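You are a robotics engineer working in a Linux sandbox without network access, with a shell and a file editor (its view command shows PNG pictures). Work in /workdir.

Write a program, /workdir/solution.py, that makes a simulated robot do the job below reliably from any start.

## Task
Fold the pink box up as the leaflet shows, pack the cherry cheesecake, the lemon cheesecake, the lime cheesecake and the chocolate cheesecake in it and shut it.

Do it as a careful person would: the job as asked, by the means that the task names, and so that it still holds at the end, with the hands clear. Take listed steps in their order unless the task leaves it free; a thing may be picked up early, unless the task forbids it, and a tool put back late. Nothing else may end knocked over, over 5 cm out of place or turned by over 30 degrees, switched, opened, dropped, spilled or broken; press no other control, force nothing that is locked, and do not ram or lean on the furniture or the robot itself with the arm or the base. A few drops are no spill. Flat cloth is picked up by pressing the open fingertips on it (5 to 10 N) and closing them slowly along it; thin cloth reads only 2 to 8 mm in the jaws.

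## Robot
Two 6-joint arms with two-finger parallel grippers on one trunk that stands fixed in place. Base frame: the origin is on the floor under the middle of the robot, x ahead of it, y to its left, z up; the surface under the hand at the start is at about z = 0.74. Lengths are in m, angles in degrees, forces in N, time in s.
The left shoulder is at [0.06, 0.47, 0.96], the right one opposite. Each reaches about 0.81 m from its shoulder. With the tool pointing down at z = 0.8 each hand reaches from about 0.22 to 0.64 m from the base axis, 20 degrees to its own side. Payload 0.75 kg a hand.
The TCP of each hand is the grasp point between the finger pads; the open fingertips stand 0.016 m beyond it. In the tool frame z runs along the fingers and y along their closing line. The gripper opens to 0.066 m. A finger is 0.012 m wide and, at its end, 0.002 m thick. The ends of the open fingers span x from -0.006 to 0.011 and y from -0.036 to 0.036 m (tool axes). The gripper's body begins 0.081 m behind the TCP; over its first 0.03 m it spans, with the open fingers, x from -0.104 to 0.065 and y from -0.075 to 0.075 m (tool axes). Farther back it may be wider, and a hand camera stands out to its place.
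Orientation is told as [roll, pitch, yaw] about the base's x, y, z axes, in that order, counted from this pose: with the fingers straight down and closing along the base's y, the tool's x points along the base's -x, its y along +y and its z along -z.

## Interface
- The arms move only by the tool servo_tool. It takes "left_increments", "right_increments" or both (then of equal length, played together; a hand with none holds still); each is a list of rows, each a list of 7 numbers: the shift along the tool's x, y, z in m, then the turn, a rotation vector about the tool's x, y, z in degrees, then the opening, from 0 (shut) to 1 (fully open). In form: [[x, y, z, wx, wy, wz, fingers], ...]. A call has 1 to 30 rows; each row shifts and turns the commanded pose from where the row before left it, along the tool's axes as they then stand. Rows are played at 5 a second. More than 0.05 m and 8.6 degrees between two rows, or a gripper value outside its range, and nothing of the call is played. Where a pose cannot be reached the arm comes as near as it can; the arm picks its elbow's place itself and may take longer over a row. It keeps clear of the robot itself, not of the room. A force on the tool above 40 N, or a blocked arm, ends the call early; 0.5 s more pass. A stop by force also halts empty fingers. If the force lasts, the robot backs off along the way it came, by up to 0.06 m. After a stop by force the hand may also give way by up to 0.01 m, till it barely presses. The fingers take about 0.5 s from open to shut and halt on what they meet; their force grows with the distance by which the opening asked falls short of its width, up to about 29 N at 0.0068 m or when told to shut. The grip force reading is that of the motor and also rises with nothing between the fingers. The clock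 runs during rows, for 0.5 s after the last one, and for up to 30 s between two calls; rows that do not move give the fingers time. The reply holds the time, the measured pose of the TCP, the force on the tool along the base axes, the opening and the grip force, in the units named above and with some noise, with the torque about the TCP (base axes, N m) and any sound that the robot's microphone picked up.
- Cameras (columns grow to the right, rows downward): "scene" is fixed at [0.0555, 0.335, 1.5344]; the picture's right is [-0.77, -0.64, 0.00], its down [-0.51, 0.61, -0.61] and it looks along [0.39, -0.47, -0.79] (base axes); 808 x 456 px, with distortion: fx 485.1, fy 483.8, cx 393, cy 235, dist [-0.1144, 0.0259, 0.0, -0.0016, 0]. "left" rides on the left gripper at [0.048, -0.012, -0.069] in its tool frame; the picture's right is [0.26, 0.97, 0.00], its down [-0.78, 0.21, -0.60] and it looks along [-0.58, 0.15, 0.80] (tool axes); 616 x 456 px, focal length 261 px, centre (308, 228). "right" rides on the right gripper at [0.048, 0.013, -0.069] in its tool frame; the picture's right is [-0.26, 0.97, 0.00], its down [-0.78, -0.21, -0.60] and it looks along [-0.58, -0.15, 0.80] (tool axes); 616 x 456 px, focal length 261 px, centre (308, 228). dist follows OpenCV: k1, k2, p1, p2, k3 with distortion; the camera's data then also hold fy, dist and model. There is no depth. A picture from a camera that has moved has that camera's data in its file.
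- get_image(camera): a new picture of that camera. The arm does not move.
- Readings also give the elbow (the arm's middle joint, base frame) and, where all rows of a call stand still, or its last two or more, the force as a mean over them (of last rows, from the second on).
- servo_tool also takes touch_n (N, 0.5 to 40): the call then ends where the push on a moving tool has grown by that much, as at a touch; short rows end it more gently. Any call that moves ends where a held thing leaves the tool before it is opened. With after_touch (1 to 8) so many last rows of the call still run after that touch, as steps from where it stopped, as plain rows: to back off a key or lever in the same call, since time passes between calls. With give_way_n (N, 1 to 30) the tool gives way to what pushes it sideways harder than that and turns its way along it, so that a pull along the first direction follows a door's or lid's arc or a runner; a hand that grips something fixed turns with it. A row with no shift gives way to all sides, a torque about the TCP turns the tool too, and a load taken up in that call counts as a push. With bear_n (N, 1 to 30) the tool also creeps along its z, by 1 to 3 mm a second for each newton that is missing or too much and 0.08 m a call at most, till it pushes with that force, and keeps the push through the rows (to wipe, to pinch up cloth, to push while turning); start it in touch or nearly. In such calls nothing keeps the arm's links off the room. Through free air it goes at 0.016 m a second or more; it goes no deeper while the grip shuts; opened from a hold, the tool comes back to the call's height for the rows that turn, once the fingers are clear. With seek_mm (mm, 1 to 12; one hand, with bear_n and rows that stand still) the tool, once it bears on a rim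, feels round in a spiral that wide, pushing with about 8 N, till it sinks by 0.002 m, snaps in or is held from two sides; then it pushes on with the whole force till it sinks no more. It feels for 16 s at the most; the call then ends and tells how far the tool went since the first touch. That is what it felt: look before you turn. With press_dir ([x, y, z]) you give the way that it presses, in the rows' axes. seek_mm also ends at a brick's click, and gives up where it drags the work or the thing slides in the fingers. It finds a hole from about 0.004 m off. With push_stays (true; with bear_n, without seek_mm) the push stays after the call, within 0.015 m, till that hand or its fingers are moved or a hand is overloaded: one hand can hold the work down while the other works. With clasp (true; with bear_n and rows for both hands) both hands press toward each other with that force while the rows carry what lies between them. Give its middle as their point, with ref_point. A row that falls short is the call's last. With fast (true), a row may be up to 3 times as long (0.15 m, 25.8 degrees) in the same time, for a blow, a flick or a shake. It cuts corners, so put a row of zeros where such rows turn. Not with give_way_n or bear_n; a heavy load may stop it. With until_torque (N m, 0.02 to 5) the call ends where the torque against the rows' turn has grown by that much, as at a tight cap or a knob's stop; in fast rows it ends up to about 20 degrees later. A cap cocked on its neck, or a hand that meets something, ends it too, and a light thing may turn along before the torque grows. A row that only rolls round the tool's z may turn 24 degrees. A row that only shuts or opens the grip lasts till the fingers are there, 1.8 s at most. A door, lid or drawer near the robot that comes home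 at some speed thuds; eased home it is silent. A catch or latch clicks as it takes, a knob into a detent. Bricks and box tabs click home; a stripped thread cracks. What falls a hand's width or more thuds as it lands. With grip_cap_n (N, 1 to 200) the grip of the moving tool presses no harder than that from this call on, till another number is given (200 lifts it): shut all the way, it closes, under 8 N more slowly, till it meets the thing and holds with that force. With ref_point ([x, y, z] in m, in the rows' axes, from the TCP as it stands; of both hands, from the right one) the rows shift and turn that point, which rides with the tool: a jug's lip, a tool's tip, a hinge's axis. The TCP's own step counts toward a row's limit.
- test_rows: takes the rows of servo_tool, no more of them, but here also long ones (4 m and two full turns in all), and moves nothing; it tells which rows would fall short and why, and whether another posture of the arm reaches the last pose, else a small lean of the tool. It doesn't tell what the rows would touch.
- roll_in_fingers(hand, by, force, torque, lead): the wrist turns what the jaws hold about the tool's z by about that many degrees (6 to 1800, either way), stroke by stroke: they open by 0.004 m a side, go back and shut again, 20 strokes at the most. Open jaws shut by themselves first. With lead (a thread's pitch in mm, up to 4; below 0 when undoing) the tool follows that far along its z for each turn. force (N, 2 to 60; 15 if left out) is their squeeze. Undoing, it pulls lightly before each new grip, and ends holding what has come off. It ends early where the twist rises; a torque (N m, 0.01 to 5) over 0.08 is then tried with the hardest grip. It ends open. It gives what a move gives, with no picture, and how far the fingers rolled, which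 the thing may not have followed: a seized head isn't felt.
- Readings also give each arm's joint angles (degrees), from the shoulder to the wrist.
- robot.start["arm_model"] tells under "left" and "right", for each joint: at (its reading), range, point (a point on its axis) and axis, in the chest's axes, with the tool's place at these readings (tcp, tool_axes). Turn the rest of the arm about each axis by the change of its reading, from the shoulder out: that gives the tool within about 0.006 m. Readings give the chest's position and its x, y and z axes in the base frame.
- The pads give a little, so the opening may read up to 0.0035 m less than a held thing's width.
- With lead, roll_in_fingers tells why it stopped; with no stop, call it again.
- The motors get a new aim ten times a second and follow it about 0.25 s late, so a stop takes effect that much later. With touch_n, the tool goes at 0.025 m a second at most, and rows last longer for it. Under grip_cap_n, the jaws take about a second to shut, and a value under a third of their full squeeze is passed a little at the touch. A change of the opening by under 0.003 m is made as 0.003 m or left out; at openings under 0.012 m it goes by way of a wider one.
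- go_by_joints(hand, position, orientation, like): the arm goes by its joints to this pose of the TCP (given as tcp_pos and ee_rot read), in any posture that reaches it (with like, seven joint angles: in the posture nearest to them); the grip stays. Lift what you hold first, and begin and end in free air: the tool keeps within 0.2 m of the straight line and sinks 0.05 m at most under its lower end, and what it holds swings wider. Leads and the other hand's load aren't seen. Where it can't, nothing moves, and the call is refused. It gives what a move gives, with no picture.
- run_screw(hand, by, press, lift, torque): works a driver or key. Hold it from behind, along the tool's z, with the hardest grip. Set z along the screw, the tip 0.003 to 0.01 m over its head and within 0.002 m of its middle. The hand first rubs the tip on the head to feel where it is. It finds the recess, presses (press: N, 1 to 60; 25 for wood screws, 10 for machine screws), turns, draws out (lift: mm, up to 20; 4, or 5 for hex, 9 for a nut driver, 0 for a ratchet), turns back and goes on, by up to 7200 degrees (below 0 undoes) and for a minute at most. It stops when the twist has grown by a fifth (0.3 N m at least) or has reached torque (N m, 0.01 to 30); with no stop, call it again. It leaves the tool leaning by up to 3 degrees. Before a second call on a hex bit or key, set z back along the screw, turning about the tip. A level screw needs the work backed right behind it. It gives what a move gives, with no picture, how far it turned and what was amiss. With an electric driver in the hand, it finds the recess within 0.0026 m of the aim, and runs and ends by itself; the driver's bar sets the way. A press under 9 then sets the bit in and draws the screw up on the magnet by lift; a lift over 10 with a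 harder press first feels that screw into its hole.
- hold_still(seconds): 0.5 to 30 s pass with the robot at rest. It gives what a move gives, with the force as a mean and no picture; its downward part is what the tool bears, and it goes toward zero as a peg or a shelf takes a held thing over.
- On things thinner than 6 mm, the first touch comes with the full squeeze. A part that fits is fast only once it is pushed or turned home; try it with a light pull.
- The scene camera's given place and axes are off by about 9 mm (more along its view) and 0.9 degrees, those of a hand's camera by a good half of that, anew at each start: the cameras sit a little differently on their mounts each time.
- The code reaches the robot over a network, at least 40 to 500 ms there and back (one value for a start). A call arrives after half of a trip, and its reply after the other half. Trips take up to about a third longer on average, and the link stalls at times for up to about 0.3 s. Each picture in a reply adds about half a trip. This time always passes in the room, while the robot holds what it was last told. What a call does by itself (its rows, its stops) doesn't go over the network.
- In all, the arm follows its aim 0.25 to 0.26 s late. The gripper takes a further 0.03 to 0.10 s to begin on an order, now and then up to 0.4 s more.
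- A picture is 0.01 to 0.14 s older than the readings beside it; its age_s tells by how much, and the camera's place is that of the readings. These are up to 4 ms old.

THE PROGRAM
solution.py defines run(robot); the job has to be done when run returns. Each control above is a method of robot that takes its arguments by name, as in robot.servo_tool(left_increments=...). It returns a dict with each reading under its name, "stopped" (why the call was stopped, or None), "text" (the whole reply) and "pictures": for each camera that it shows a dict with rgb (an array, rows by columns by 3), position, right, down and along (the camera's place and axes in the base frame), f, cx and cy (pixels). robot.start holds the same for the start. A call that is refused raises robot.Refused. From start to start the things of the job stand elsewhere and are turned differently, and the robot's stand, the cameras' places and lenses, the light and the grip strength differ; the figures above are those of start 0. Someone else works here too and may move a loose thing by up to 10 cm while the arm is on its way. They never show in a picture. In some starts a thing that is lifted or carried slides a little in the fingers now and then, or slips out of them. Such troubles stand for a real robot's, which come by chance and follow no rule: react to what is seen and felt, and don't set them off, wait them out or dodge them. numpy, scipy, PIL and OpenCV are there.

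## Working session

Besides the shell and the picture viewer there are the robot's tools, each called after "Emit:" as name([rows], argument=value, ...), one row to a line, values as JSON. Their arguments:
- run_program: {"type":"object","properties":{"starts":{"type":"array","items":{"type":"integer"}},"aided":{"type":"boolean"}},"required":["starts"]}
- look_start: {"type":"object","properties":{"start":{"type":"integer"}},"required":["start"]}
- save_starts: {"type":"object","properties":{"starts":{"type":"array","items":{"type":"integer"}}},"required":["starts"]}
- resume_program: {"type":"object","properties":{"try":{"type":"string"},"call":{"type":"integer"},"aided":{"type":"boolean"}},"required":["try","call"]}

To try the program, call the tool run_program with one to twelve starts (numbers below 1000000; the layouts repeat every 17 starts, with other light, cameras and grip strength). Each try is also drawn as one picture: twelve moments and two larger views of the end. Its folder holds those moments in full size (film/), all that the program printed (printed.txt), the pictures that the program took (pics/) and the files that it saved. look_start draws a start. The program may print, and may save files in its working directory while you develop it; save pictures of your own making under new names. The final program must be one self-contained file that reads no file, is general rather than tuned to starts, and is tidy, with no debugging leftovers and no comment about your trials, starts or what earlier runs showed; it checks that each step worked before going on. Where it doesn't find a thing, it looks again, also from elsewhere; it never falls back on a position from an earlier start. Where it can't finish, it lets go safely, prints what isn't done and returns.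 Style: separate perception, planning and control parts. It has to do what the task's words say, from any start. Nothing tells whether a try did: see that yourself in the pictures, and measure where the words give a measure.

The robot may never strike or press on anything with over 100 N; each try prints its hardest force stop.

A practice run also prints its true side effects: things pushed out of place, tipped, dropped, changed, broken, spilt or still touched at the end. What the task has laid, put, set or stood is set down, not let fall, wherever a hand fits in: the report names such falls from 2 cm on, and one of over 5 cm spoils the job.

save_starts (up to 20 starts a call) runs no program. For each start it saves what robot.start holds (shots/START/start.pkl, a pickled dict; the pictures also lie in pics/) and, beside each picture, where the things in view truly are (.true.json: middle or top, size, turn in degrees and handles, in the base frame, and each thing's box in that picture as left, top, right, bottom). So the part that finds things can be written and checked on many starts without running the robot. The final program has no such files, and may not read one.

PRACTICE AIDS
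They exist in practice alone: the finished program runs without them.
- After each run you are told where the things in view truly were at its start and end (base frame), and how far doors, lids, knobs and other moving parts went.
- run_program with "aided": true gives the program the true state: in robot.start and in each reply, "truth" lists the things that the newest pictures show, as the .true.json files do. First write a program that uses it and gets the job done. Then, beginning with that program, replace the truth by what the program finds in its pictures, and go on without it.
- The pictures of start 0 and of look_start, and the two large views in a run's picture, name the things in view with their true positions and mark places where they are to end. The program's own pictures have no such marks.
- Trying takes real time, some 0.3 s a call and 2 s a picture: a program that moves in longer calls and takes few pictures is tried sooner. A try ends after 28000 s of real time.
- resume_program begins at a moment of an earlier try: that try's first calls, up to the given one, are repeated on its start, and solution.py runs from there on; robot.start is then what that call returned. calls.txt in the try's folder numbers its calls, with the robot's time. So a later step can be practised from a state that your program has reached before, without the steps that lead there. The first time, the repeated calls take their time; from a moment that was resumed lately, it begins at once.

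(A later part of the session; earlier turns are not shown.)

Emit:
resume_program(try="072_start310", call=240, aided=true)

```text
start 310: the program ran to its end; ended at 657 s after 12 calls; force stops 0; side effects: none; picture: runs/079_start310/film.png
truly, at the start (base frame, m): pink box middle [0.416, -0.178, 0.741], turned -168.0 degrees; cherry cheesecake middle [0.618, 0.057, 0.762], turned 82.0 degrees; pink box inside top [0.417, -0.18, 0.743], turned -168.0 degrees; lemon cheesecake middle [0.539, 0.068, 0.762], turned 132.0 degrees; lime cheesecake middle [0.459, 0.08, 0.762], turned -178.0 degrees; chocolate cheesecake middle [0.38, 0.091, 0.762], turned -128.0 degrees; pink box back wall middle [0.438, -0.28, 0.741], turned to -0.0 degrees (shut 90.0, open 0.0); pink box right side middle [0.312, -0.2, 0.741], turned to -0.0 degrees (shut 90.0, open 0.0); pink box right back ear middle [0.334, -0.301, 0.741], turned to 0.0 degrees (shut 90.0, open 0.0); pink box left side middle [0.52, -0.156, 0.741], turned to -0.0 degrees (shut 90.0, open 0.0); pink box left back ear middle [0.541, -0.257, 0.741], turned to 0.0 degrees (shut 90.0, open 0.0); pink box front wall middle [0.395, -0.077, 0.741], turned to -0.0 degrees (shut 90.0, open 0.0); pink box lid middle [0.458, -0.376, 0.741], turned to 0.0 degrees (shut 90.0, open 0.0); pink box right front ear middle [0.291, -0.097, 0.741], turned to -0.0 degrees (shut 90.0, open 0.0); pink box right lid wing middle [0.365, -0.399, 0.741], turned to 0.0 degrees (shut 90.0, open 0.0); pink box wall top middle [0.389, -0.049, 0.741], turned to -0.0 degrees (shut 90.0, open 0.0)
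truly, at the end (base frame, m): pink box middle [0.367, -0.119, 0.742], turned -177.0 degrees; cherry cheesecake middle [0.618, 0.057, 0.762], turned 82.0 degrees; pink box inside top [0.367, -0.12, 0.743], turned -177.0 degrees; lemon cheesecake middle [0.539, 0.068, 0.762], turned 132.0 degrees; lime cheesecake middle [0.459, 0.08, 0.762], turned -178.0 degrees; chocolate cheesecake middle [0.38, 0.091, 0.762], turned -128.0 degrees; pink box wall top middle [0.362, -0.043, 0.791], turned to 78.7 degrees (shut 90.0, open 0.0); pink box right front ear middle [0.31, -0.046, 0.766], turned to 89.6 degrees (shut 90.0, open 0.0); pink box inner wall middle [0.363, -0.046, 0.768], turned to 100.3 degrees (shut 90.0, open 0.0); pink box front wall middle [0.362, -0.039, 0.766], turned to 89.5 degrees (shut 90.0, open 0.0); pink box left front ear middle [0.415, -0.04, 0.767], turned to 89.6 degrees (shut 90.0, open 0.0); pink box left side middle [0.448, -0.114, 0.766], turned to 89.0 degrees (shut 90.0, open 0.0); pink box right side middle [0.285, -0.123, 0.766], turned to 89.4 degrees (shut 90.0, open 0.0); pink box left back ear middle [0.425, -0.191, 0.767], turned to 89.0 degrees (shut 90.0, open 0.0); cake board middle [0.499, 0.074, 0.745], turned 82.0 degrees; pink box lid middle [0.378, -0.32, 0.741], turned to 0.1 degrees (shut 90.0, open 0.0)
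truly, parts that move: pink box back wall turns from 90 (shut) to 0 (open) degrees: -0 at the start, -2.4 to -0 on the way, -0.1 at the end; pink box right side turns from 90 (shut) to 0 (open) degrees: -0 at the start, -0 to 89.5 on the way, 89.4 at the end; pink box right back ear turns from 90 (shut) to 0 (open) degrees: 0 at the start, 0 to 90 on the way, 90 at the end; pink box left side turns from 90 (shut) to 0 (open) degrees: -0 at the start, -0 to 89.3 on the way, 89 at the end; pink box left back ear turns from 90 (shut) to 0 (open) degrees: 0 at the start, 0 to 89 on the way, 89 at the end; pink box front wall turns from 90 (shut) to 0 (open) degrees: -0 at the start, -0 to 89.9 on the way, 89.5 at the end; pink box lid turns from 90 (shut) to 0 (open) degrees: 0 at the start, 0 to 0.1 on the way, 0.1 at the end; pink box right front ear turns from 90 (shut) to 0 (open) degrees: -0 at the start, -0 to 89.6 on the way, 89.6 at the end
```

```bash
cd /workdir; cat runs/079_start310/out.txt | cut -c1-170
```

```text
 642 c3   TRUTH  sR89 sL89 bL89 fR90 fL90 F90 T70 I108 [368 -120 183] tilt6 z749
 644 c4     m  l tip [28 -74 24] err [-2 1 -1] F [-2 4 0] w10.3 sq3
 644 c4     m  r tip [-40 -85 58] err [1 -1 1] F [-3 -1 2] w0.0 sq25
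 644 c5   TRUTH (2, 3) sR89 sL89 bL89 fR90 fL90 F90 T69 I110 [367 -119 183] tilt4 z748
 647 c6     m  l tip [28 -75 24] err [-2 1 -1] F [-2 4 -0] w9.9 sq3
 647 c6     m  r tip [-40 -84 57] err [1 -0 -0] F [-2 0 21] w0.0 sq25
 647 c7   TRUTH (26, 3) sR89 sL89 bL89 fR90 fL90 F90 T76 I104 [367 -119 183] tilt3 z745
 650 c8   ! play heard: click, click
 650 c8     m  l tip [28 -75 24] err [-2 1 -1] F [-2 3 -0] w10.3 sq4
 650 c8     m  r tip [-39 -84 56] err [1 1 -1] F [-2 0 22] w0.0 sq25
 650 c9   TRUTH (26, 3) sR89 sL89 bL89 fR90 fL90 F90 T80 I100 [366 -119 183] tilt2 z744
 654 c10     m  r tip [-39 -11 113] err [1 -2 -1] F [-5 -2 -4] w0.0 sq25
 656 c11     m  l tip [31 -76 75] err [1 -0 -2] F [-1 -1 -3] w28.1 sq0
 656 c12   TRUTH end sR89 sL89 bL89 fR90 fL90 F90 T79 I100 [367 -119 183] tilt0 z742
 656 c12 END 18:17:10
```

```bash
cd /workdir; ls; wc -l src/parts/*.py src/final.py; cat build.sh; cat tmp/ed.py; cat src/bed.py
```

```text
build.sh
l.sh
o.sh
pics
runs
shots
solution.py
src
start0
tmp
   350 src/parts/p1_models.py
   686 src/parts/p2_perception.py
   648 src/parts/p3_planning.py
   279 src/parts/p4_control.py
   743 src/parts/p5_job.py
  2706 src/final.py
  5412 total
#!/bin/bash
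cd /workdir/src; cat parts/p[1-5]_*.py > final.py; python3 -m pyflakes final.py 2>/dev/null; python3 -c "import final"; wc -l final.py
import sys,glob
def rep(old,new,count=1):
    hits=[f for f in sorted(glob.glob('/workdir/src/parts/p*.py')) if old in open(f).read()]
    assert len(hits)==1,(len(hits),old[:80])
    s=open(hits[0]).read();assert count==0 or s.count(old)==count,(s.count(old),old[:80]);open(hits[0],'w').write(s.replace(old,new))
def repdef(start,end,new):
    """replace from the line that begins with start up to (not including) end"""
    hits=[f for f in sorted(glob.glob('/workdir/src/parts/p*.py')) if start in open(f).read()]
    assert len(hits)==1,(len(hits),start)
    s=open(hits[0]).read();assert s.count(start)==1,start;a=s.index(start);b=s.index(end,a+len(start));open(hits[0],'w').write(s[:a]+new+s[b:])
"""test bed: go on from any moment of an earlier try with a pickled job of the same start"""
import devlog,pickle,traceback,time
from devlog import *
import final as F
def truth(job,tag=''):
    job.rig.call('get_image',camera='scene');tr=list(G['truth']);b=[t for t in tr if t['name']=='pink box']
    log('  TRUTH',tag,brief(true_folds(tr)),'' if not b else ints([b[0]['centre'][0]*1e3,b[0]['centre'][1]*1e3,b[0]['yaw']%360])+' tilt%d z%.0f'%(b[0]['tilt'],b[0]['centre'][2]*1e3))
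def bed(robot,pkl,fn,probe=None,patience=99,until='raise the back'):
    G['probe']=probe;G['f']=open('out.txt','w');G['until']=until;G['patience']=patience;install();F.print=lambda *a:log('PRINT',*a)
    try:
        job,first,G['calls'],G['t']=pickle.load(open('/workdir/runs/'+pkl,'rb'));job.rig.robot=robot;G['calls']=0
        G['titles']=[t for t,_ in job.steps()];G['step']=first
        Job.steps=(lambda old:lambda s:old(s)[first:])(Job.steps)
        job.pins={}
        for h,a in job.rig.arms.items():
            a.read(robot.start);a.stand_still();a.opening=a.width/MM;a.holding=False;job.rig.goal[h]=Key(job.world.tool(h))
        fn(job)
    except SystemExit:log('EXIT')
    except Exception:log('CRASH',traceback.format_exc())
    log('END',time.strftime('%X'))
def place_by(job,hand,key):
    B=job.world.tool(hand)@inverse(key.pose);yaw=np.arctan2(B[1,0],B[0,0])%(2*np.pi)
    p=apply(job.world.tool(hand),TIP)-rot(UP*yaw)@key.tip
    job.world.state[job.world.PLACE]=p[0],p[1],yaw;log('place',ints(job.world.place*[1e3,1e3,57.3]))
def hold(job,hand,key):
    """command a key (box frame) outright"""
    rig=job.rig;a=rig.arms[hand];key=key.on(job.world.box);q=job.planner.joints(hand,key.pose,a.joints)
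    a.commanded=a.command(q,key.wrench);rig.anchor(hand,a.commanded,q);rig.goal[hand]=Key(key.pose)
    if key.width is not None:a.opening=key.width
```

```bash
cd /workdir; cat src/parts/p4_control.py
```

```text
# ==================================================================================================
# Control: the soft arms, and the calls to the robot
# ==================================================================================================

class Arm:
    """An arm's readings, its commanded pose, and a model of how its joints sag, rub and give."""

    STIFFNESS = np.array([165.0, 210, 300, 80, 150, 13])
    MOST_PUSH = 31                           # keeps the force reading under the robot's stop

    def __init__(self, start, hand):
        self.hand, self.kinematics = hand, Kinematics(start, hand)
        self.read(start)
        self.mount = inverse(self.reading) @ camera_pose(start['pictures'][hand])
        self.opening = self.width / MM
        self.way = np.zeros(6)               # in which each joint last moved, from -1 to 1
        self.holding = False                 # whether it would matter if the jaws lost their hold
        self.adrift = False                  # whether the commanded pose is only roughly known
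        self.play = np.radians([0, 1.25, 0.35, 0, 0, 0, 0.17, 1.1, 0.47, 0.15, 0.25, 0.18, 2, 1.7])
        self.play_covariance = np.diag(np.radians(
            [0.03, 0.25, 0.2, 0.1, 0.1, 0.05, 0.05, 0.25, 0.12, 0.05, 0.08, 0.05, 1, 0.5]) ** 2)
        self.stand_still()

    def read(self, reply):
        self.reading = tool_pose(reply, self.hand)
        joints = np.radians(reply[self.hand + '_joint angles'])[Kinematics.JOINTS]
        self.joints = self.kinematics.solve(self.reading, joints)[0]
        self.width = reply[self.hand + '_grip_width']

    def stand_still(self):
        """Take the measured pose as the commanded one."""
        self.commanded, self.aim, self.wrench = self.reading, self.joints, np.zeros(6)

    def lag(self, joints, way):
        """The matrix that takes the figures of sag and friction to reading less command."""
        far = norm(self.kinematics.stretch(self.kinematics.forward(joints))[:2]) - 0.45
        matrix = np.c_[np.eye(6), -np.diag(way), np.zeros((6, 2))]
        matrix[1, 12:] = far, -way[1] * far
        return matrix

    def command(self, joints, wrench):
        """The pose to command so that the joints come to these and the tool pushes with a wrench."""
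        self.way = np.clip(self.way + (joints - self.aim) / np.radians(0.12), -1, 1)
        self.aim, self.wrench = joints, wrench
        size = norm(wrench[:3])
        lag = self.lag(joints, self.way * (1 - 0.5 * min(1, size / 18))) @ self.play
        jacobian = self.kinematics.jacobian(joints)[1]
        if size > 1:
            friction = self.STIFFNESS * (self.lag(joints, np.zeros(6)) @ self.play - lag)
            rub = np.linalg.lstsq(jacobian.T, friction, rcond=1e-3)[0][:3] @ wrench[:3] / size
            wrench = wrench * min(1, max(10, self.MOST_PUSH - rub) / size)
        return self.kinematics.forward(joints - lag + jacobian.T @ wrench / self.STIFFNESS)

    def learn(self, before):
        """Refine the figures of sag and friction after a move through free air."""
        commanded, error = self.kinematics.solve(self.commanded, self.joints)
        moved = (self.joints - before) * self.way > np.radians(0.3)
        short = (self.aim - self.joints) * self.way > np.radians(0.05)
        use = (np.abs(self.way) > 0.99) & (moved | short)
        matrix = self.lag(self.joints, self.way)[use]
        surprise = (self.joints - commanded)[use] - matrix @ self.play
        if error > 1e-4 or not use.any() or np.abs(surprise).max() > np.radians(2):
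            return
        drift = [0.01, 0.06, 0.04, 0.02, 0.02, 0.02, 0.01, 0.05, 0.03, 0.01, 0.01, 0.01, 0, 0]
        covariance = self.play_covariance + np.diag(np.radians(drift) ** 2)
        noise = np.diag(np.radians([0.06, 0.15, 0.15, 0.1, 0.1, 0.15])[use] ** 2)
        gain = covariance @ matrix.T @ np.linalg.inv(matrix @ covariance @ matrix.T + noise)
        self.play = self.play + gain @ surprise
        self.play_covariance = covariance - gain @ matrix @ covariance


def split(start, end, least=0):
    """The shifts and turns of the rows from one pose to another, each with the pose it ends at."""
    change, rows = inverse(start) @ end, []
    shift, turn = change[:3, 3], rotvec(change[:3, :3])
    count = int(max(norm(shift) / 0.049, np.degrees(norm(turn)) / 8.5, least)) + 1
    for i in range(count):
        row = np.r_[rot(-turn * i / count) @ shift / count, np.degrees(turn / count)]
        start = start @ pose(rot(turn / count), row[:3])
        rows.append((row.tolist(), start))
    return rows


class Rig:
    """Moves the hands through keys and takes the pictures."""

    FULL_GRIP = 200

    def __init__(self, robot):
        self.robot = robot
        self.arms = {hand: Arm(robot.start, hand) for hand in HANDS}
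        self.world = World(robot.start, self.arms)
        self.planner = Planner(self.world)
        self.goal = {hand: Key(self.world.tool(hand)) for hand in HANDS}
        self.clicks = 0

    def call(self, control, **arguments):
        try:
            reply = getattr(self.robot, control)(**arguments)
        except self.robot.Refused as refusal:
            raise Refusal(f'{control} was refused: {refusal}') from refusal
        if control != 'get_image':
            for arm in self.arms.values():
                arm.read(reply)
        self.clicks += sum(line.count('click') for line in reply['text'].splitlines()
                           if line.startswith('heard'))
        return reply

    def anchor(self, hand, commanded, joints):
        """Command a pose outright, in the posture nearest to these joints."""
        turn = Rotation.from_matrix(commanded[:3, :3] @ FINGERS_DOWN).as_euler('xyz', degrees=True)
        reply = self.call('go_by_joints', hand=hand, position=commanded[:3, 3].tolist(),
                          orientation=turn.tolist(),
                          like=np.degrees(np.insert(joints, 2, 0)).tolist())
        self.arms[hand].adrift = False
        return reply

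    def check(self, reply, moving=()):
        """Halt the moving hands if a call was cut short; returns the reason if it is harmless."""
        reason = reply['stopped'] or ''.join(re.findall(r'.*out of reach.*', reply['text']))
        slipped = 'left the tool' in reason
        if not reason or slipped and not any(
                arm.holding and hand in reason for hand, arm in self.arms.items()):
            return reason
        for hand in moving:
            arm = self.arms[hand]
            arm.stand_still()
            arm.commanded = arm.command(arm.joints, np.zeros(6))
            self.goal[hand] = Key(self.world.tool(hand))
        self.resume()
        raise (Slipped if slipped else Unreachable if 'out of reach' in reason else Setback)(reason)

    def resume(self, poses=None):
        """Restore the commanded poses, for which a stop has put the measured ones."""
        measured = {hand: arm.reading for hand, arm in self.arms.items()}
        for hand, arm in self.arms.items():
            commanded = (poses or {}).get(hand, arm.commanded)
            try:
                self.anchor(hand, commanded, arm.joints)
            except Refusal:
                arm.adrift = True
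                self.call('servo_tool', **{hand + '_increments': [
                    row + [arm.opening / OPEN] for row, _ in split(measured[hand], commanded)]})

    def look(self, camera):
        return self.world.picture(camera, self.call('get_image', camera=camera)['pictures'][camera])

    def wait(self, seconds):
        if self.check(self.call('hold_still', seconds=seconds)):
            self.resume()

    def gap(self, hand):
        """The opening that the jaws read, in millimetres."""
        return self.arms[hand].width / MM

    def error(self, hand):
        return apply(self.world.tool(hand), TIP) - self.goal[hand].tip

    def path(self, hand, keys, step, turn):
        """The tool's pose, its opening and its wrench for each row on the way through keys."""
        arm, last, path = self.arms[hand], self.goal[hand], []
        opening, wrench = arm.opening, arm.wrench
        for key in keys:
            opening = float(np.clip(opening if key.width is None else key.width, 0, OPEN))
            swing = rotvec(key.pose[:3, :3] @ last.pose[:3, :3].T)
            shift, more = key.tip - last.tip, key.wrench - wrench
            count = int(np.ceil(max(norm(shift) / MM / step, np.degrees(norm(swing)) / turn,
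                                    norm(more[:3]) / 6, key.rows, 1)))
            for part in np.arange(1, count + 1) / count:
                axes = rot(swing * part) @ last.pose[:3, :3]
                path.append((pose(axes, last.tip + shift * part - axes @ TIP), opening,
                             wrench + more * part))
            last, wrench = key, key.wrench
        joints = [arm.aim]
        for tool, _, _ in path:
            joints.append(self.planner.joints(hand, tool, joints[-1]))
        return [(q, opening, wrench) for q, (_, opening, wrench) in zip(joints[1:], path)]

    def rows(self, hand, path):
        """The rows that command a path, each with the pose that it ends at."""
        arm, rows = self.arms[hand], []
        for joints, opening, wrench in path:
            last, swing = arm.commanded, np.abs(joints - arm.aim).max()
            arm.commanded = arm.command(joints, wrench)
            arm.holding &= opening <= arm.opening
            arm.opening = opening
            rows += [(row + [opening / OPEN], end)
                     for row, end in split(last, arm.commanded, swing / 0.25)]
        return rows

    def play(self, rows, options):
        """Play the hands' rows, which are equal in number, going on after harmless stops."""
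        done, count = 0, max(map(len, rows.values()))
        while done < count:
            increments = {hand + '_increments': [row for row, _ in rows[hand][done:done + 30]]
                          for hand in rows}
            reason = self.check(self.call('servo_tool', **increments, **options), rows)
            stopped_in = re.search(r'row (\d+)', reason)
            done = min(count, done + (max(1, int(stopped_in[1])) if stopped_in else 30))
            if reason:
                self.resume({hand: rows[hand][done - 1][1] for hand in rows})

    def move(self, frame=None, step=30, turn=7, rest=1, grip=None, free=False, **keys):
        """Take one hand or both through keys in a frame, by so many mm and degrees a row.

        rest rows of standing still follow. grip caps the jaws' force from now on. A free move
        touches nothing, so that the arms' play can be learnt from it.
        """
        frame = np.eye(4) if frame is None else frame
        keys = {hand: [key.on(frame) for key in (k if isinstance(k, list) else [k])]
                for hand, k in keys.items()}
        paths = {hand: self.path(hand, keys[hand], step, turn) for hand in keys}
        before = {hand: self.arms[hand].joints for hand in keys}
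        rows = {hand: self.rows(hand, paths[hand]) for hand in keys}
        count = max(map(len, rows.values())) + rest
        for hand in keys:
            row, last = rows[hand][-1]
            rows[hand] += [([0.0] * 6 + row[6:], last)] * (count - len(rows[hand]))
            self.goal[hand] = Key(keys[hand][-1].pose)
        self.play(rows, {} if grip is None else {'grip_cap_n': grip})
        for hand in keys if free else ():
            self.arms[hand].learn(before[hand])

    def set_jaws(self, hand, width, grip=FULL_GRIP, rest=1):
        self.move(grip=grip, rest=rest, **{hand: self.goal[hand].jaws(width, rows=3)})

    def grasp(self, hand, thing, widths, grip=FULL_GRIP, rest=1):
        """Shut the jaws on a thing that has to read between two widths."""
        self.set_jaws(hand, 0, grip, rest)
        if self.gap(hand) > widths[1]:
            self.wait(1.5)
        if not widths[0] < self.gap(hand) < widths[1]:
            raise Setback(f'{thing} is not between the fingers')
        self.arms[hand].holding = True

    def jump(self, hand, key):
        """Go by the joints to a key in the base frame; this also fixes the commanded pose."""
        arm = self.arms[hand]
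        before = arm.aim = arm.joints
        near = norm(key.tip - apply(self.world.tool(hand), TIP)) < 0.03
        joints = self.planner.joints(hand, key.pose, before) if near \
            else self.planner.posture(hand, key.pose)
        commanded = arm.command(joints, np.zeros(6))
        reply = self.anchor(hand, commanded, joints)
        arm.commanded, self.goal[hand] = commanded, Key(key.pose)
        if self.check(reply, [hand]):
            self.resume()
        arm.learn(before)

    def travel(self, hand, key, frame=None, lowest=0):
        """Go through free air to a key."""
        def go(straight):
            keys = self.planner.route(hand, self.goal[hand], key, lowest, straight)
            self.move(turn=8, free=True, **{hand: keys})

        key = key if frame is None else key.on(frame)
        try:
            go(straight=True)
        except Unreachable:
            go(straight=False)
        if norm(self.error(hand)) > 0.012 or self.arms[hand].adrift:
            with contextlib.suppress(Refusal):
                self.jump(hand, key)

    def approach(self, hand, keys, frame=None, tolerance=2):
        """Go straight through free air, and correct until the fingertips are at the last key."""
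        self.move(frame, step=14, free=True, **{hand: keys})
        with contextlib.suppress(Unreachable):
            for _ in range(3):
                if norm(self.error(hand)) > tolerance * MM:
                    self.arms[hand].aim = self.arms[hand].joints
                    self.move(free=True, **{hand: self.goal[hand]})

    def rebase(self, hand, key):
        """Take a key as the hand's goal, without counting the change as a move of its joints."""
        arm = self.arms[hand]
        arm.aim, self.goal[hand] = self.planner.joints(hand, key.pose, arm.joints), Key(key.pose)
```

```bash
cd /workdir; sed -n 1,520p src/parts/p5_job.py
```

```text
# ==================================================================================================
# The job: each step looks, acts and checks; after a setback it is taken up again from what is seen
# ==================================================================================================

class Job:
    """The steps of the leaflet, the packing and the shutting."""

    TRIES = 8

    def __init__(self, robot):
        self.rig = Rig(robot)
        self.world, self.planner = self.rig.world, self.rig.planner
        self.uncalibrated = set(HANDS)
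        self.pins = {}                       # hand -> the key with which it presses the card down
        self.doubts = {}                     # fold -> its range, while its angle is unconfirmed
        self.locked = False                  # whether the front wall's tabs are in their slots
        self.seated = False                  # whether they were pressed home since it was last held
        self.confirmed = False               # whether the wide view outweighs a close one that fails
        self.spots = list(SPOTS)             # those that are still free
        self.tried = Counter()               # how often each cake has been reached for
        self.taken_from = None               # the key at which the cake in the hand was taken

    def steps(self):
        step = functools.partial
        return [('find the box and the cakes', self.survey),
                ('raise the two sides', self.raise_sides),
                ('fold the four ears', self.fold_ears),
                ('raise the front wall', self.raise_front),
                ('roll the inner wall over the ears', self.roll_front),
                ('raise the back wall', self.raise_back),
                ('fold the wings and the flap', self.fold_wings),
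                *[(f'pack the {flavour} cheesecake', step(self.pack, flavour)) for flavour in FLAVOURS],
                ('shut the box', self.shut)]

    def run(self):
        steps = self.steps()
        for number, (title, action) in enumerate(steps):
            if not self.persist(title, action):
                self.withdraw()
                print('Not done:', '; '.join(title for title, _ in steps[number:]))
                return
        self.withdraw()
        print('The box is folded, packed and shut.')

    def persist(self, title, action):
        for attempt in range(self.TRIES):
            self.confirmed = attempt >= self.TRIES // 2
            try:
                if attempt:
                    self.recover()
                action()
                return True
            except Setback as setback:
                print(f'{title}: {setback}')
        return False

    # ---- Looking ---------------------------------------------------------------------------------

    def look(self, camera):
        picture = self.rig.look(camera)
        if camera in self.uncalibrated and self.rig.gap(camera) > OPEN - 12 \
                and self.world.fit_mount(picture):
            self.uncalibrated.discard(camera)
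        return picture

    def glance(self, hand):
        """Check the box from close by just before acting; returns the picture."""
        before, picture = self.world.place, self.look(hand)
        self.world.nudge(1, 0.3)
        if not self.world.follow([picture]) and not self.confirmed:
            raise Setback('the box is not as it was last seen')
        if norm(self.world.place[:2] - before[:2]) > 0.025:
            raise Setback('the box has moved')
        return picture

    def aim(self, hand):
        """The box frame after a glance."""
        self.glance(hand)
        return self.world.box

    def inspect(self, hand, view):
        """Find the box's place and its doubtful folds from a viewpoint, or else from others."""
        self.go_to_view(hand, view)
        if not self.world.follow([self.look(hand)], self.doubts, anywhere=True):
            self.search_box()
        self.doubts = {}

    def go_to_view(self, hand, view):
        """Go to a viewpoint in the box frame, or as near to it as the arm reaches."""
        key = view.on(self.world.box)
        back = unit((self.rig.arms[hand].kinematics.shoulder - key.tip) * [1, 1, 0])
        options = [key.shifted(*back * distance) for distance in range(0, 200, 25)]
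        self.rig.travel(hand, options[self.planner.choose(hand, [[k] for k in options], np.eye(4))[0]])

    def search_box(self):
        self.release()
        for left, right in zip(TABLE_VIEWS['left'], TABLE_VIEWS['right']):
            self.rig.travel('right', right)
            self.rig.travel('left', left)
            pictures = [self.look(camera) for camera in ('right', 'left', 'scene')]
            if self.world.follow(pictures, self.doubts, anywhere=True):
                self.rig.travel('left', LEFT_PARK)
                return
        raise Setback('the box is not to be seen')

    def survey(self):
        rig, world = self.rig, self.world
        for left, right in zip(TABLE_VIEWS['left'], TABLE_VIEWS['right']):
            rig.jump('right', right)
            rig.jump('left', left)
            scene = self.look('scene')
            if world.find_blank([self.look('right'), scene]):
                break
        else:
            raise Setback('the flat box is not to be seen')
        self.inspect('right', ABOVE_BASE)
        picture = self.look('left')
        world.align(picture)
        world.board = find_board([(p, world.camera(p)[0]) for p in (picture, scene)])
        self.search_cakes(FLAVOURS)
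        rig.travel('left', LEFT_PARK)

    def search_cakes(self, wanted):
        """Look the table over, and the box once it is a tray, until these cakes have been seen."""
        world, best = self.world, {}
        views = TABLE_VIEWS['left'] + [ABOVE_TRAY.on(world.box)] * self.locked
        for view in views[:1] + views[:0:-1]:
            self.go_to_view('left', view.on(inverse(world.box)))
            picture = self.look('left')
            world.follow([picture])
            camera = world.camera(picture)[0]
            for base in (BOARD_SIZE[2], 0):
                for sighting in find_cakes(picture, camera, TABLE + (base + CAKE_HEIGHT) * MM):
                    flavour = flavour_of(sighting.tint)
                    score = sighting.score + 0.25 * (world.over_board(sighting.top) == bool(base))
                    if flavour in wanted and score > best.get(flavour, 0) \
                            and not world.is_packed(sighting.top):
                        best[flavour] = score
                        world.cakes[flavour] = fit_rim(picture, camera, sighting.top)[0]
            if len(best) == len(wanted):
                return
        raise Setback('no cheesecake seen of ' + ', '.join(set(wanted) - set(best)))

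    # ---- Holding the box down, letting go and moving it ------------------------------------------

    def pin(self, hand, options, force):
        """Press the card on the table with a hand's fingertips, unless it already does so."""
        if any(self.pins.get(hand) is option for option in options):
            return
        self.release(hand)
        key = self.planner.pick(hand, options)
        self.rig.travel(hand, key.raised(65).jaws(OPEN), self.world.box)
        box = self.aim(hand)
        self.rig.approach(hand, key.raised(9), box)
        self.pins[hand] = key
        self.rig.move(box, step=4, **{hand: [key.pressing(4), key.pressing(force)]})

    def release(self, *hands):
        """Take these hands, or both, off the card that they press."""
        for hand in hands or HANDS:
            if self.pins.pop(hand, None):
                goal = self.rig.goal[hand]
                self.rig.move(step=15, **{hand: [goal, goal.raised(85)]})

    def let_go(self):
        """Open the working hand and draw it back, then take the other one off the card."""
        if self.world.held is not None:
            self.put_back()
        for hand in HANDS:
            goal = self.rig.goal[hand]
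            if hand not in self.pins and goal.tip[2] < TABLE + 0.14:
                wider = goal.jaws(min(OPEN, self.rig.gap(hand) + 16), rows=3)
                self.rig.move(step=12, grip=Rig.FULL_GRIP,
                              **{hand: [wider, self.planner.retreat(hand, wider)]})
        self.release()
        self.world.nudge(8, 3)

    def recover(self):
        self.let_go()
        if self.world.cakes:
            self.rig.travel('left', LEFT_PARK)
            self.inspect('right', ABOVE_LID if self.locked else ABOVE_BASE)

    def withdraw(self):
        """Leave the hands empty and clear of everything."""
        for action in (self.let_go, lambda: self.rig.travel('left', LEFT_PARK),
                       lambda: self.rig.travel('right', TABLE_VIEWS['right'][0])):
            try:
                action()
            except Setback as setback:
                print(f'withdraw: {setback}')

    def bring_box(self, name, *later):
        """See to it that the box lies where a stage can be done, and later ones too if possible."""
        for _ in range(3):
            if self.planner.suits(name):
                return
            holds = [CREASES[side].astride(self.world.angle(side)) for side in ('side_r', 'side_l')
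                     if self.world.angle(side) > 60]
            places = self.planner.places_near(name, turning=bool(holds))
            place, slack = self.planner.station((name, *later), places)
            if later and slack < 0.002:
                place, slack = self.planner.station([name], places)
            if place is None:
                raise Setback('there is no room to move the box within reach')
            if norm((place - self.world.place) * [1, 1, 0.15]) < 0.008:
                return
            self.release()
            holds = [key for key in holds if self.planner.can_slide('right', key, place)]
            if self.locked:
                self.slide_by_front(place)
            elif holds:
                self.slide_by_side(place, holds[0])
            else:
                self.drag(place)

    def way_to(self, place):
        """Box frames from where the box lies to a place."""
        count = int(norm((place - self.world.place) * [1, 1, 0.2]) / 0.01) + 2
        return [on_table(p) for p in np.linspace(self.world.place, place, count)[1:]]

    def drag(self, place):
        """Draw the flat blank along under two fingertips."""
        self.pin('right', BASE_PINS['right'], 9)
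        key = self.pins['right'].pressing(9)
        pull = 4 * unit(np.r_[place[:2] - self.world.place[:2], 0])
        keys = [key.on(box) for box in self.way_to(np.r_[place[:2], self.world.place[2]])]
        self.rig.move(right=[replace(k, force=k.force + pull) for k in keys])
        self.world.nudge(15, 6, np.r_[place[:2], self.world.place[2]])
        self.release()
        self.inspect('right', ABOVE_BASE)

    def slide_by_side(self, place, key):
        rig, world = self.rig, self.world
        rig.travel('left', LEFT_PARK)
        rig.travel('right', key.backed(50), world.box)
        rig.approach('right', key, self.aim('right'))
        rig.grasp('right', 'the card', (0.8, 6))
        way = self.way_to(place)
        rig.move(right=[key.jaws(0).on(box) for box in way])
        world.nudge(8, 3, place)
        rig.move(way[-1], step=15, right=[key.jaws(40, rows=3), key.backed(60)])
        self.inspect('right', ABOVE_BASE)

    def grip_front(self, grip):
        """Take the finished front wall between the left fingers."""
        rig = self.rig
        key = self.planner.pick('left', [on_wall(22, 36, tilt) for tilt in (6, 10, 14)])
        self.inspect('left', BEFORE_FRONT)
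        rig.travel('left', key.raised(55), self.world.box)
        rig.approach('left', key, self.aim('left'))
        self.seated = False
        rig.grasp('left', 'the front wall', (6, 16), grip, rest=3)
        return key

    def slide_by_front(self, place):
        key = self.grip_front(8)
        way = self.way_to(place)
        self.rig.move(left=[key.jaws(0).on(box) for box in way])
        self.world.nudge(6, 2, place)
        self.rig.move(way[-1], step=15, grip=Rig.FULL_GRIP, left=[key.jaws(36, rows=3), key.raised(70)])
        self.check_front()
        self.press_front(10)

    # ---- Folding ---------------------------------------------------------------------------------

    def stand(self, crease, inset, roll):
        """Set the standing finger on the card; returns the box frame as the finger felt it."""
        rig, box, key = self.rig, self.world.box, crease.key(inset, roll, OPEN)
        rig.approach('right', key.raised(7), box, tolerance=1)
        rig.move(box, step=3, right=[key.raised(1), key.pressing(5)])
        box = pose(position=np.clip(rig.error('right'), -0.004, 0.004)) @ box
        rig.rebase('right', key.on(box))
        return box

    def pinch(self, crease, target):
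        """Pinch a panel's edge once, and fold it as far towards a target as the hold allows."""
        rig, world, name = self.rig, self.world, crease.hinges[0]
        fold = max(0, world.angle(*crease.hinges))
        above = crease.key(*crease.start(fold), OPEN).raised(crease.length * sind(fold) + 25)
        rig.travel('right', above, world.box)
        self.glance('right')
        fold = max(0, world.angle(*crease.hinges))
        inset, roll = crease.start(fold)
        box = self.stand(crease, inset, roll)
        self.doubts[name] = 0, 110
        world.nudge(8, 2)
        world.loosen(1 + fold / 10, *[ear for ear in EARS if ear.endswith(name[-2:])])
        try:
            if fold - roll < 22:
                self.lift_edge(crease, inset, crease.lifting(inset, fold, roll), box)
            else:
                stages = crease.bending(inset, fold, roll, target)
                self.bend_panel(crease, inset, stages, box, 30 if stages[-1][0] == target else 1)
        except Slipped:
            world.loosen(15, name)
        finally:
            self.unpinch(crease, inset, box)

    def lift_edge(self, crease, inset, stages, box):
        """Squeeze a low panel's edge lightly and take it up by rolling the hand."""
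        rig, rest, press = self.rig, crease.rest(stages[-1][0]), crease.LIFTING_PRESS
        self.world.expect(8, **{crease.hinges[0]: rest})
        keys = [crease.touching(inset, stage, press, 3).jaws(0) for stage in stages]
        rig.move(right=rig.goal['right'].pressing(press))
        rig.move(box, rest=3, grip=11 if stages[0][0] < crease.FLAT else 8, right=keys[0].jaws(0, 4))
        if rig.gap('right') < crease.width(inset, *stages[0]) - 12:
            raise Setback("the finger missed the card's edge")
        rig.arms['right'].holding = True
        rig.move(box, rest=4, right=keys[1:])
        rig.arms['right'].holding = False
        rig.move(box, right=[crease.touching(inset, stage, 16, 2).jaws(0)
                             for stage in stages[::-2] if stage[0] > rest])

    def bend_panel(self, crease, inset, stages, box, held):
        """Close the jaws over a panel, hold it there for so many seconds and ease it back."""
        rig, rest, press = self.rig, crease.rest(stages[-1][0], held), crease.BENDING_PRESS
        self.world.expect(8, **{crease.hinges[0]: rest})
        keys = [replace(rig.goal['right'].on(inverse(box)).pressing(press), rows=3)]
        for fold, roll in stages:
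            key, over = crease.touching(inset, (fold, roll), press, 2), fold - roll - 85
            keys.append(key.jaws(key.width - np.clip(1 + over / 10, 1, 1.5)))
        rig.move(box, turn=4, grip=Rig.FULL_GRIP, right=keys)
        rig.wait(held)

        # The jaws answer a row sooner than the arm, so they are told a row later.
        back = [crease.touching(inset, stage, 7) for stage in stages[::-1]
                if stage[0] > rest or stage is stages[-1]]
        rig.move(box, right=[key.jaws(last.width) for last, key in zip(back, back[1:])] + back[-1:])

    def unpinch(self, crease, inset, box):
        """Open the jaws about the standing finger and lift them off the panel."""
        rig, rest = self.rig, self.world.angle(crease.hinges[0])
        roll = np.degrees(np.arcsin(rig.goal['right'].pose[:3, 2] @ box[:3, :3] @ crease.outward))
        upright = max(0, min(roll, rest - 60))
        width = min(OPEN, max(rig.arms['right'].opening, rig.gap('right')) + 4)
        wider = min(OPEN, max(width, crease.width(inset, rest, upright) + 12))
        loose, clear = crease.key(inset, roll, width), crease.key(inset, upright, wider)
        rig.move(box, step=15, grip=Rig.FULL_GRIP, right=[
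            replace(loose.pressing(6), rows=2), loose.raised(4), replace(clear.raised(9), rows=3),
            clear.raised(65)])

    def crease_up(self, name, stages, view, target, enough, least):
        """Pinch a panel until it stays at an angle that is enough, or at last at the least one."""
        crease = CREASES[name]
        for pinches in range(8):
            if self.world.angle(*crease.hinges) > (enough if pinches < 5 else least):
                return
            self.bring_box(*stages)
            self.pinch(crease, target)
            self.inspect('right', view)
        raise Setback('the panel does not stay up')

    def raise_sides(self):
        """Raise the far side first, unless the box has to be turned for it by the near one."""
        planner, names = self.planner, ['side_l', 'side_r']
        if self.world.angle('side_l') < 5 and not planner.suits('side_l') and planner.station(
                ['side_l'], planner.places_near('side_l', turning=False), 0.002)[1] < 0.002:
            names.reverse()
        for name in names:
            self.crease_up(name, [name], ABOVE_BASE, 143, 81, 76)

    def twist(self, name):
        """Grip a panel by its faces, fold it over and ease it back to where it rests."""
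        rig, world, twist = self.rig, self.world, TWISTS[name]
        rig.travel('right', twist.key(world.folds).backed(45).jaws(26), world.box)
        box = self.aim('right')
        folds, rest = world.folds, rest_angle(twist.target, twist.held)
        rig.approach('right', twist.key(folds), box)
        self.doubts[name] = -20, 120
        world.nudge(4, 2)
        rig.grasp('right', 'the card', (0.8, 6))
        world.loosen(30, name)
        rig.move(box, rest=4, right=twist.sweep(folds, world.angle(name)))
        if rig.gap('right') < 0.8:
            raise Setback('the card slipped from the fingers')
        world.expect(4, **{name: rest})
        if twist.held:
            rig.wait(twist.held)
        back = twist.sweep(folds, rest)[-2::-1]
        rig.move(box, step=12, right=back + [back[-1].jaws(20, rows=3), back[-1].backed(45)])

    def fold_ears(self):
        def open_ears():
            return [ear for ear in EARS if self.world.angle(ear) < TWISTS[ear].least]

        for ear in open_ears():
            self.bring_box('ears', 'front', 'roll')
            self.pin('left', FRONT_PINS[ear[-2:]], 14)
            self.twist(ear)
            self.world.loosen(2, 'side' + ear[-2:])
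        self.release()
        self.rig.travel('left', LEFT_PARK)
        self.inspect('right', ABOVE_BASE)
        if open_ears():
            raise Setback('an ear has sprung back')

    def raise_front(self):
        rig, world = self.rig, self.world
        if world.angle('front') > 25:
            return
        self.crease_up('inner', ('front', 'roll'), ABOVE_FRONT, 60, 16, 14)
        self.bring_box('front', 'roll')
        self.pin('right', BASE_PINS['right'], 19)
        (above, low), wedge, away = front_scoop()
        rig.travel('left', above, world.box)
        box = self.aim('left')
        rig.approach('left', low, box)
        self.doubts.update(front=(0, 70), inner=(0, 60))
        rig.move(box, step=7, rest=4, left=wedge)
        rig.move(box, step=12, left=away)
        world.expect(6, front=35)
        world.loosen(4, 'inner', *EARS[::3])
        world.nudge(3, 1)
        self.inspect('left', BEFORE_FRONT)
        if world.angle('front') < 25:
            raise Setback('the front wall did not come up')

    def roll_front(self):
        rig, world = self.rig, self.world
        if not self.locked:
            self.bring_box('roll')
            self.pin('right', BASE_PINS['right'], 19)
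            rolls = [front_roll(tilt) for tilt in (30, 32, 34, 37, 40)]
            chosen = self.planner.choose('left', [sum(roll, []) for roll in rolls], world.box, 0)[0]
            begin, peck, ease, level, down = rolls[chosen]
            rig.clicks = 0
            rig.travel('left', begin[0].backed(25), world.box)
            box = self.aim('left')
            self.doubts.update(front=(0, 95), top=(0, 90), inner=(0, 130))
            rig.approach('left', begin, box)
            world.expect(15, front=55, top=15, inner=60)
            rig.move(box, step=7, rest=12, left=peck)
            rig.move(box, step=10, left=ease)
            rig.move(box, step=6, rest=3, left=level)
            rig.move(box, step=4, rest=3, left=down)
            self.release('right')
            self.lock(self.draw_in())
        self.go_to_view('right', ABOVE_LID)
        self.check_front()
        self.press_front(15)

    def check_front(self):
        """See that the front wall stands, as it only does while its tabs hold."""
        self.doubts['front'] = 30, 95
        self.inspect('left', BEFORE_FRONT)
        self.locked = self.world.angle('front') > 78
        if not self.locked:
            self.world.expect(15, top=60, inner=60)
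            raise Setback('the front wall is not locked')

    def press_front(self, seconds):
        """Bear on the front wall, and on the lid if it is down: tabs go home and folds take a set."""
        rig = self.rig
        key = self.planner.pick('left', [on_front_edge(tilt) for tilt in (3, 6, 9, 12)])
        rig.travel('left', key.raised(38), self.world.box)
        box = self.aim('left')
        rig.approach('left', key.raised(9), box, tolerance=1)
        rig.move(box, step=3, rest=3, left=[key.raised(2).pressing(4), key.pressing(24)])
        rig.wait(seconds)
        rig.move(box, step=10, left=[key.raised(2), key.raised(48)])
        self.world.nudge(2, 1)
        self.seated = True

    def draw_in(self):
        """Draw the box nearer by the half-rolled wall while the left hand comes upright."""
        place = self.planner.station(['lock'], self.planner.places_ahead('lock'), 0.008)[0]
        if place is None:
            raise Setback('there is no room to draw the box within reach')
        half = on_table((self.world.place + place) / 2)
        self.rig.move(step=8, turn=3, grip=Rig.FULL_GRIP, left=[
            straddling(-72, 27, 18, 17, x=ASIDE).on(half),
            straddling(-73, 22, 9, 14, x=ASIDE).on(on_table(place))])
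        self.world.nudge(4, 1, place)
        return self.world.box

    def lock(self, box):
        """Close the double wall and drive its tabs into their slots."""
        rig, world = self.rig, self.world
        world.expect(5, front=90, top=45, inner=120, side_l=87, side_r=87)
        rig.move(box, step=2, rest=3, left=on_wall(20, 0, 8, ASIDE).jaws(0, rows=3))
        for tilt in (0, -6):
            if not rig.clicks and 13.5 < rig.gap('left') < 28:
                self.lever_inner_wall(box, tilt)
        if not rig.clicks and 6 < rig.gap('left') < 14:
            self.press_ridge(box)
        if not rig.clicks:
            world.expect(15, front=70, top=40, inner=90)
            raise Setback('the tabs did not click')
        self.locked = True
        world.expect(1, front=90, side_l=89, side_r=89, **dict.fromkeys(EARS, 90))
        world.expect(3, top=77, inner=102)
        self.doubts = {}
        wide = on_wall(17, 28, 8, ASIDE)
        rig.move(box, step=15, left=[wide.jaws(28, rows=3), wide.raised(60)])

    def lever_inner_wall(self, box, least_tilt):
        """Shut an inner wall whose tabs have run aground: the inner finger lifts it as it pushes."""
        levers = [wall_lever(tilt) for tilt in range(least_tilt, 7, 3)]
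        down, shut = levers[self.planner.choose('left', [down for down, _ in levers], box, -0.003)[0]]
        self.rig.move(box, step=4, left=down)
        self.rig.move(box, step=2, rest=3, left=shut)

    def press_ridge(self, box):
        """Press on the closed wall's top, with the jaws just tight enough to guide the tabs."""
        rig = self.rig
        rig.travel('right', on_ridge(-10, 100), box)
        rig.move(box, step=14, right=[on_ridge(-76, 75), on_ridge(-76, 62)])
        for force, width in ((14, 7), (24, 7), (24, 9), (24, 0), *[(26, 10), (26, 0)] * 3):
            if not rig.clicks:
                rig.move(box, step=2, rest=3, right=on_ridge(-75, 53, force),
                         left=on_wall(17, width, 8, ASIDE).jaws(width, rows=3).pressing(6))
        rig.move(box, step=12, right=[on_ridge(-75, 56), on_ridge(-70, 75), on_ridge(0, 110)])

    def raise_back(self):
        """Tip the box so that the right hand gets under the lid, and swing lid and back wall up."""
        rig, world = self.rig, self.world
        if world.angle('back') > 25:
```

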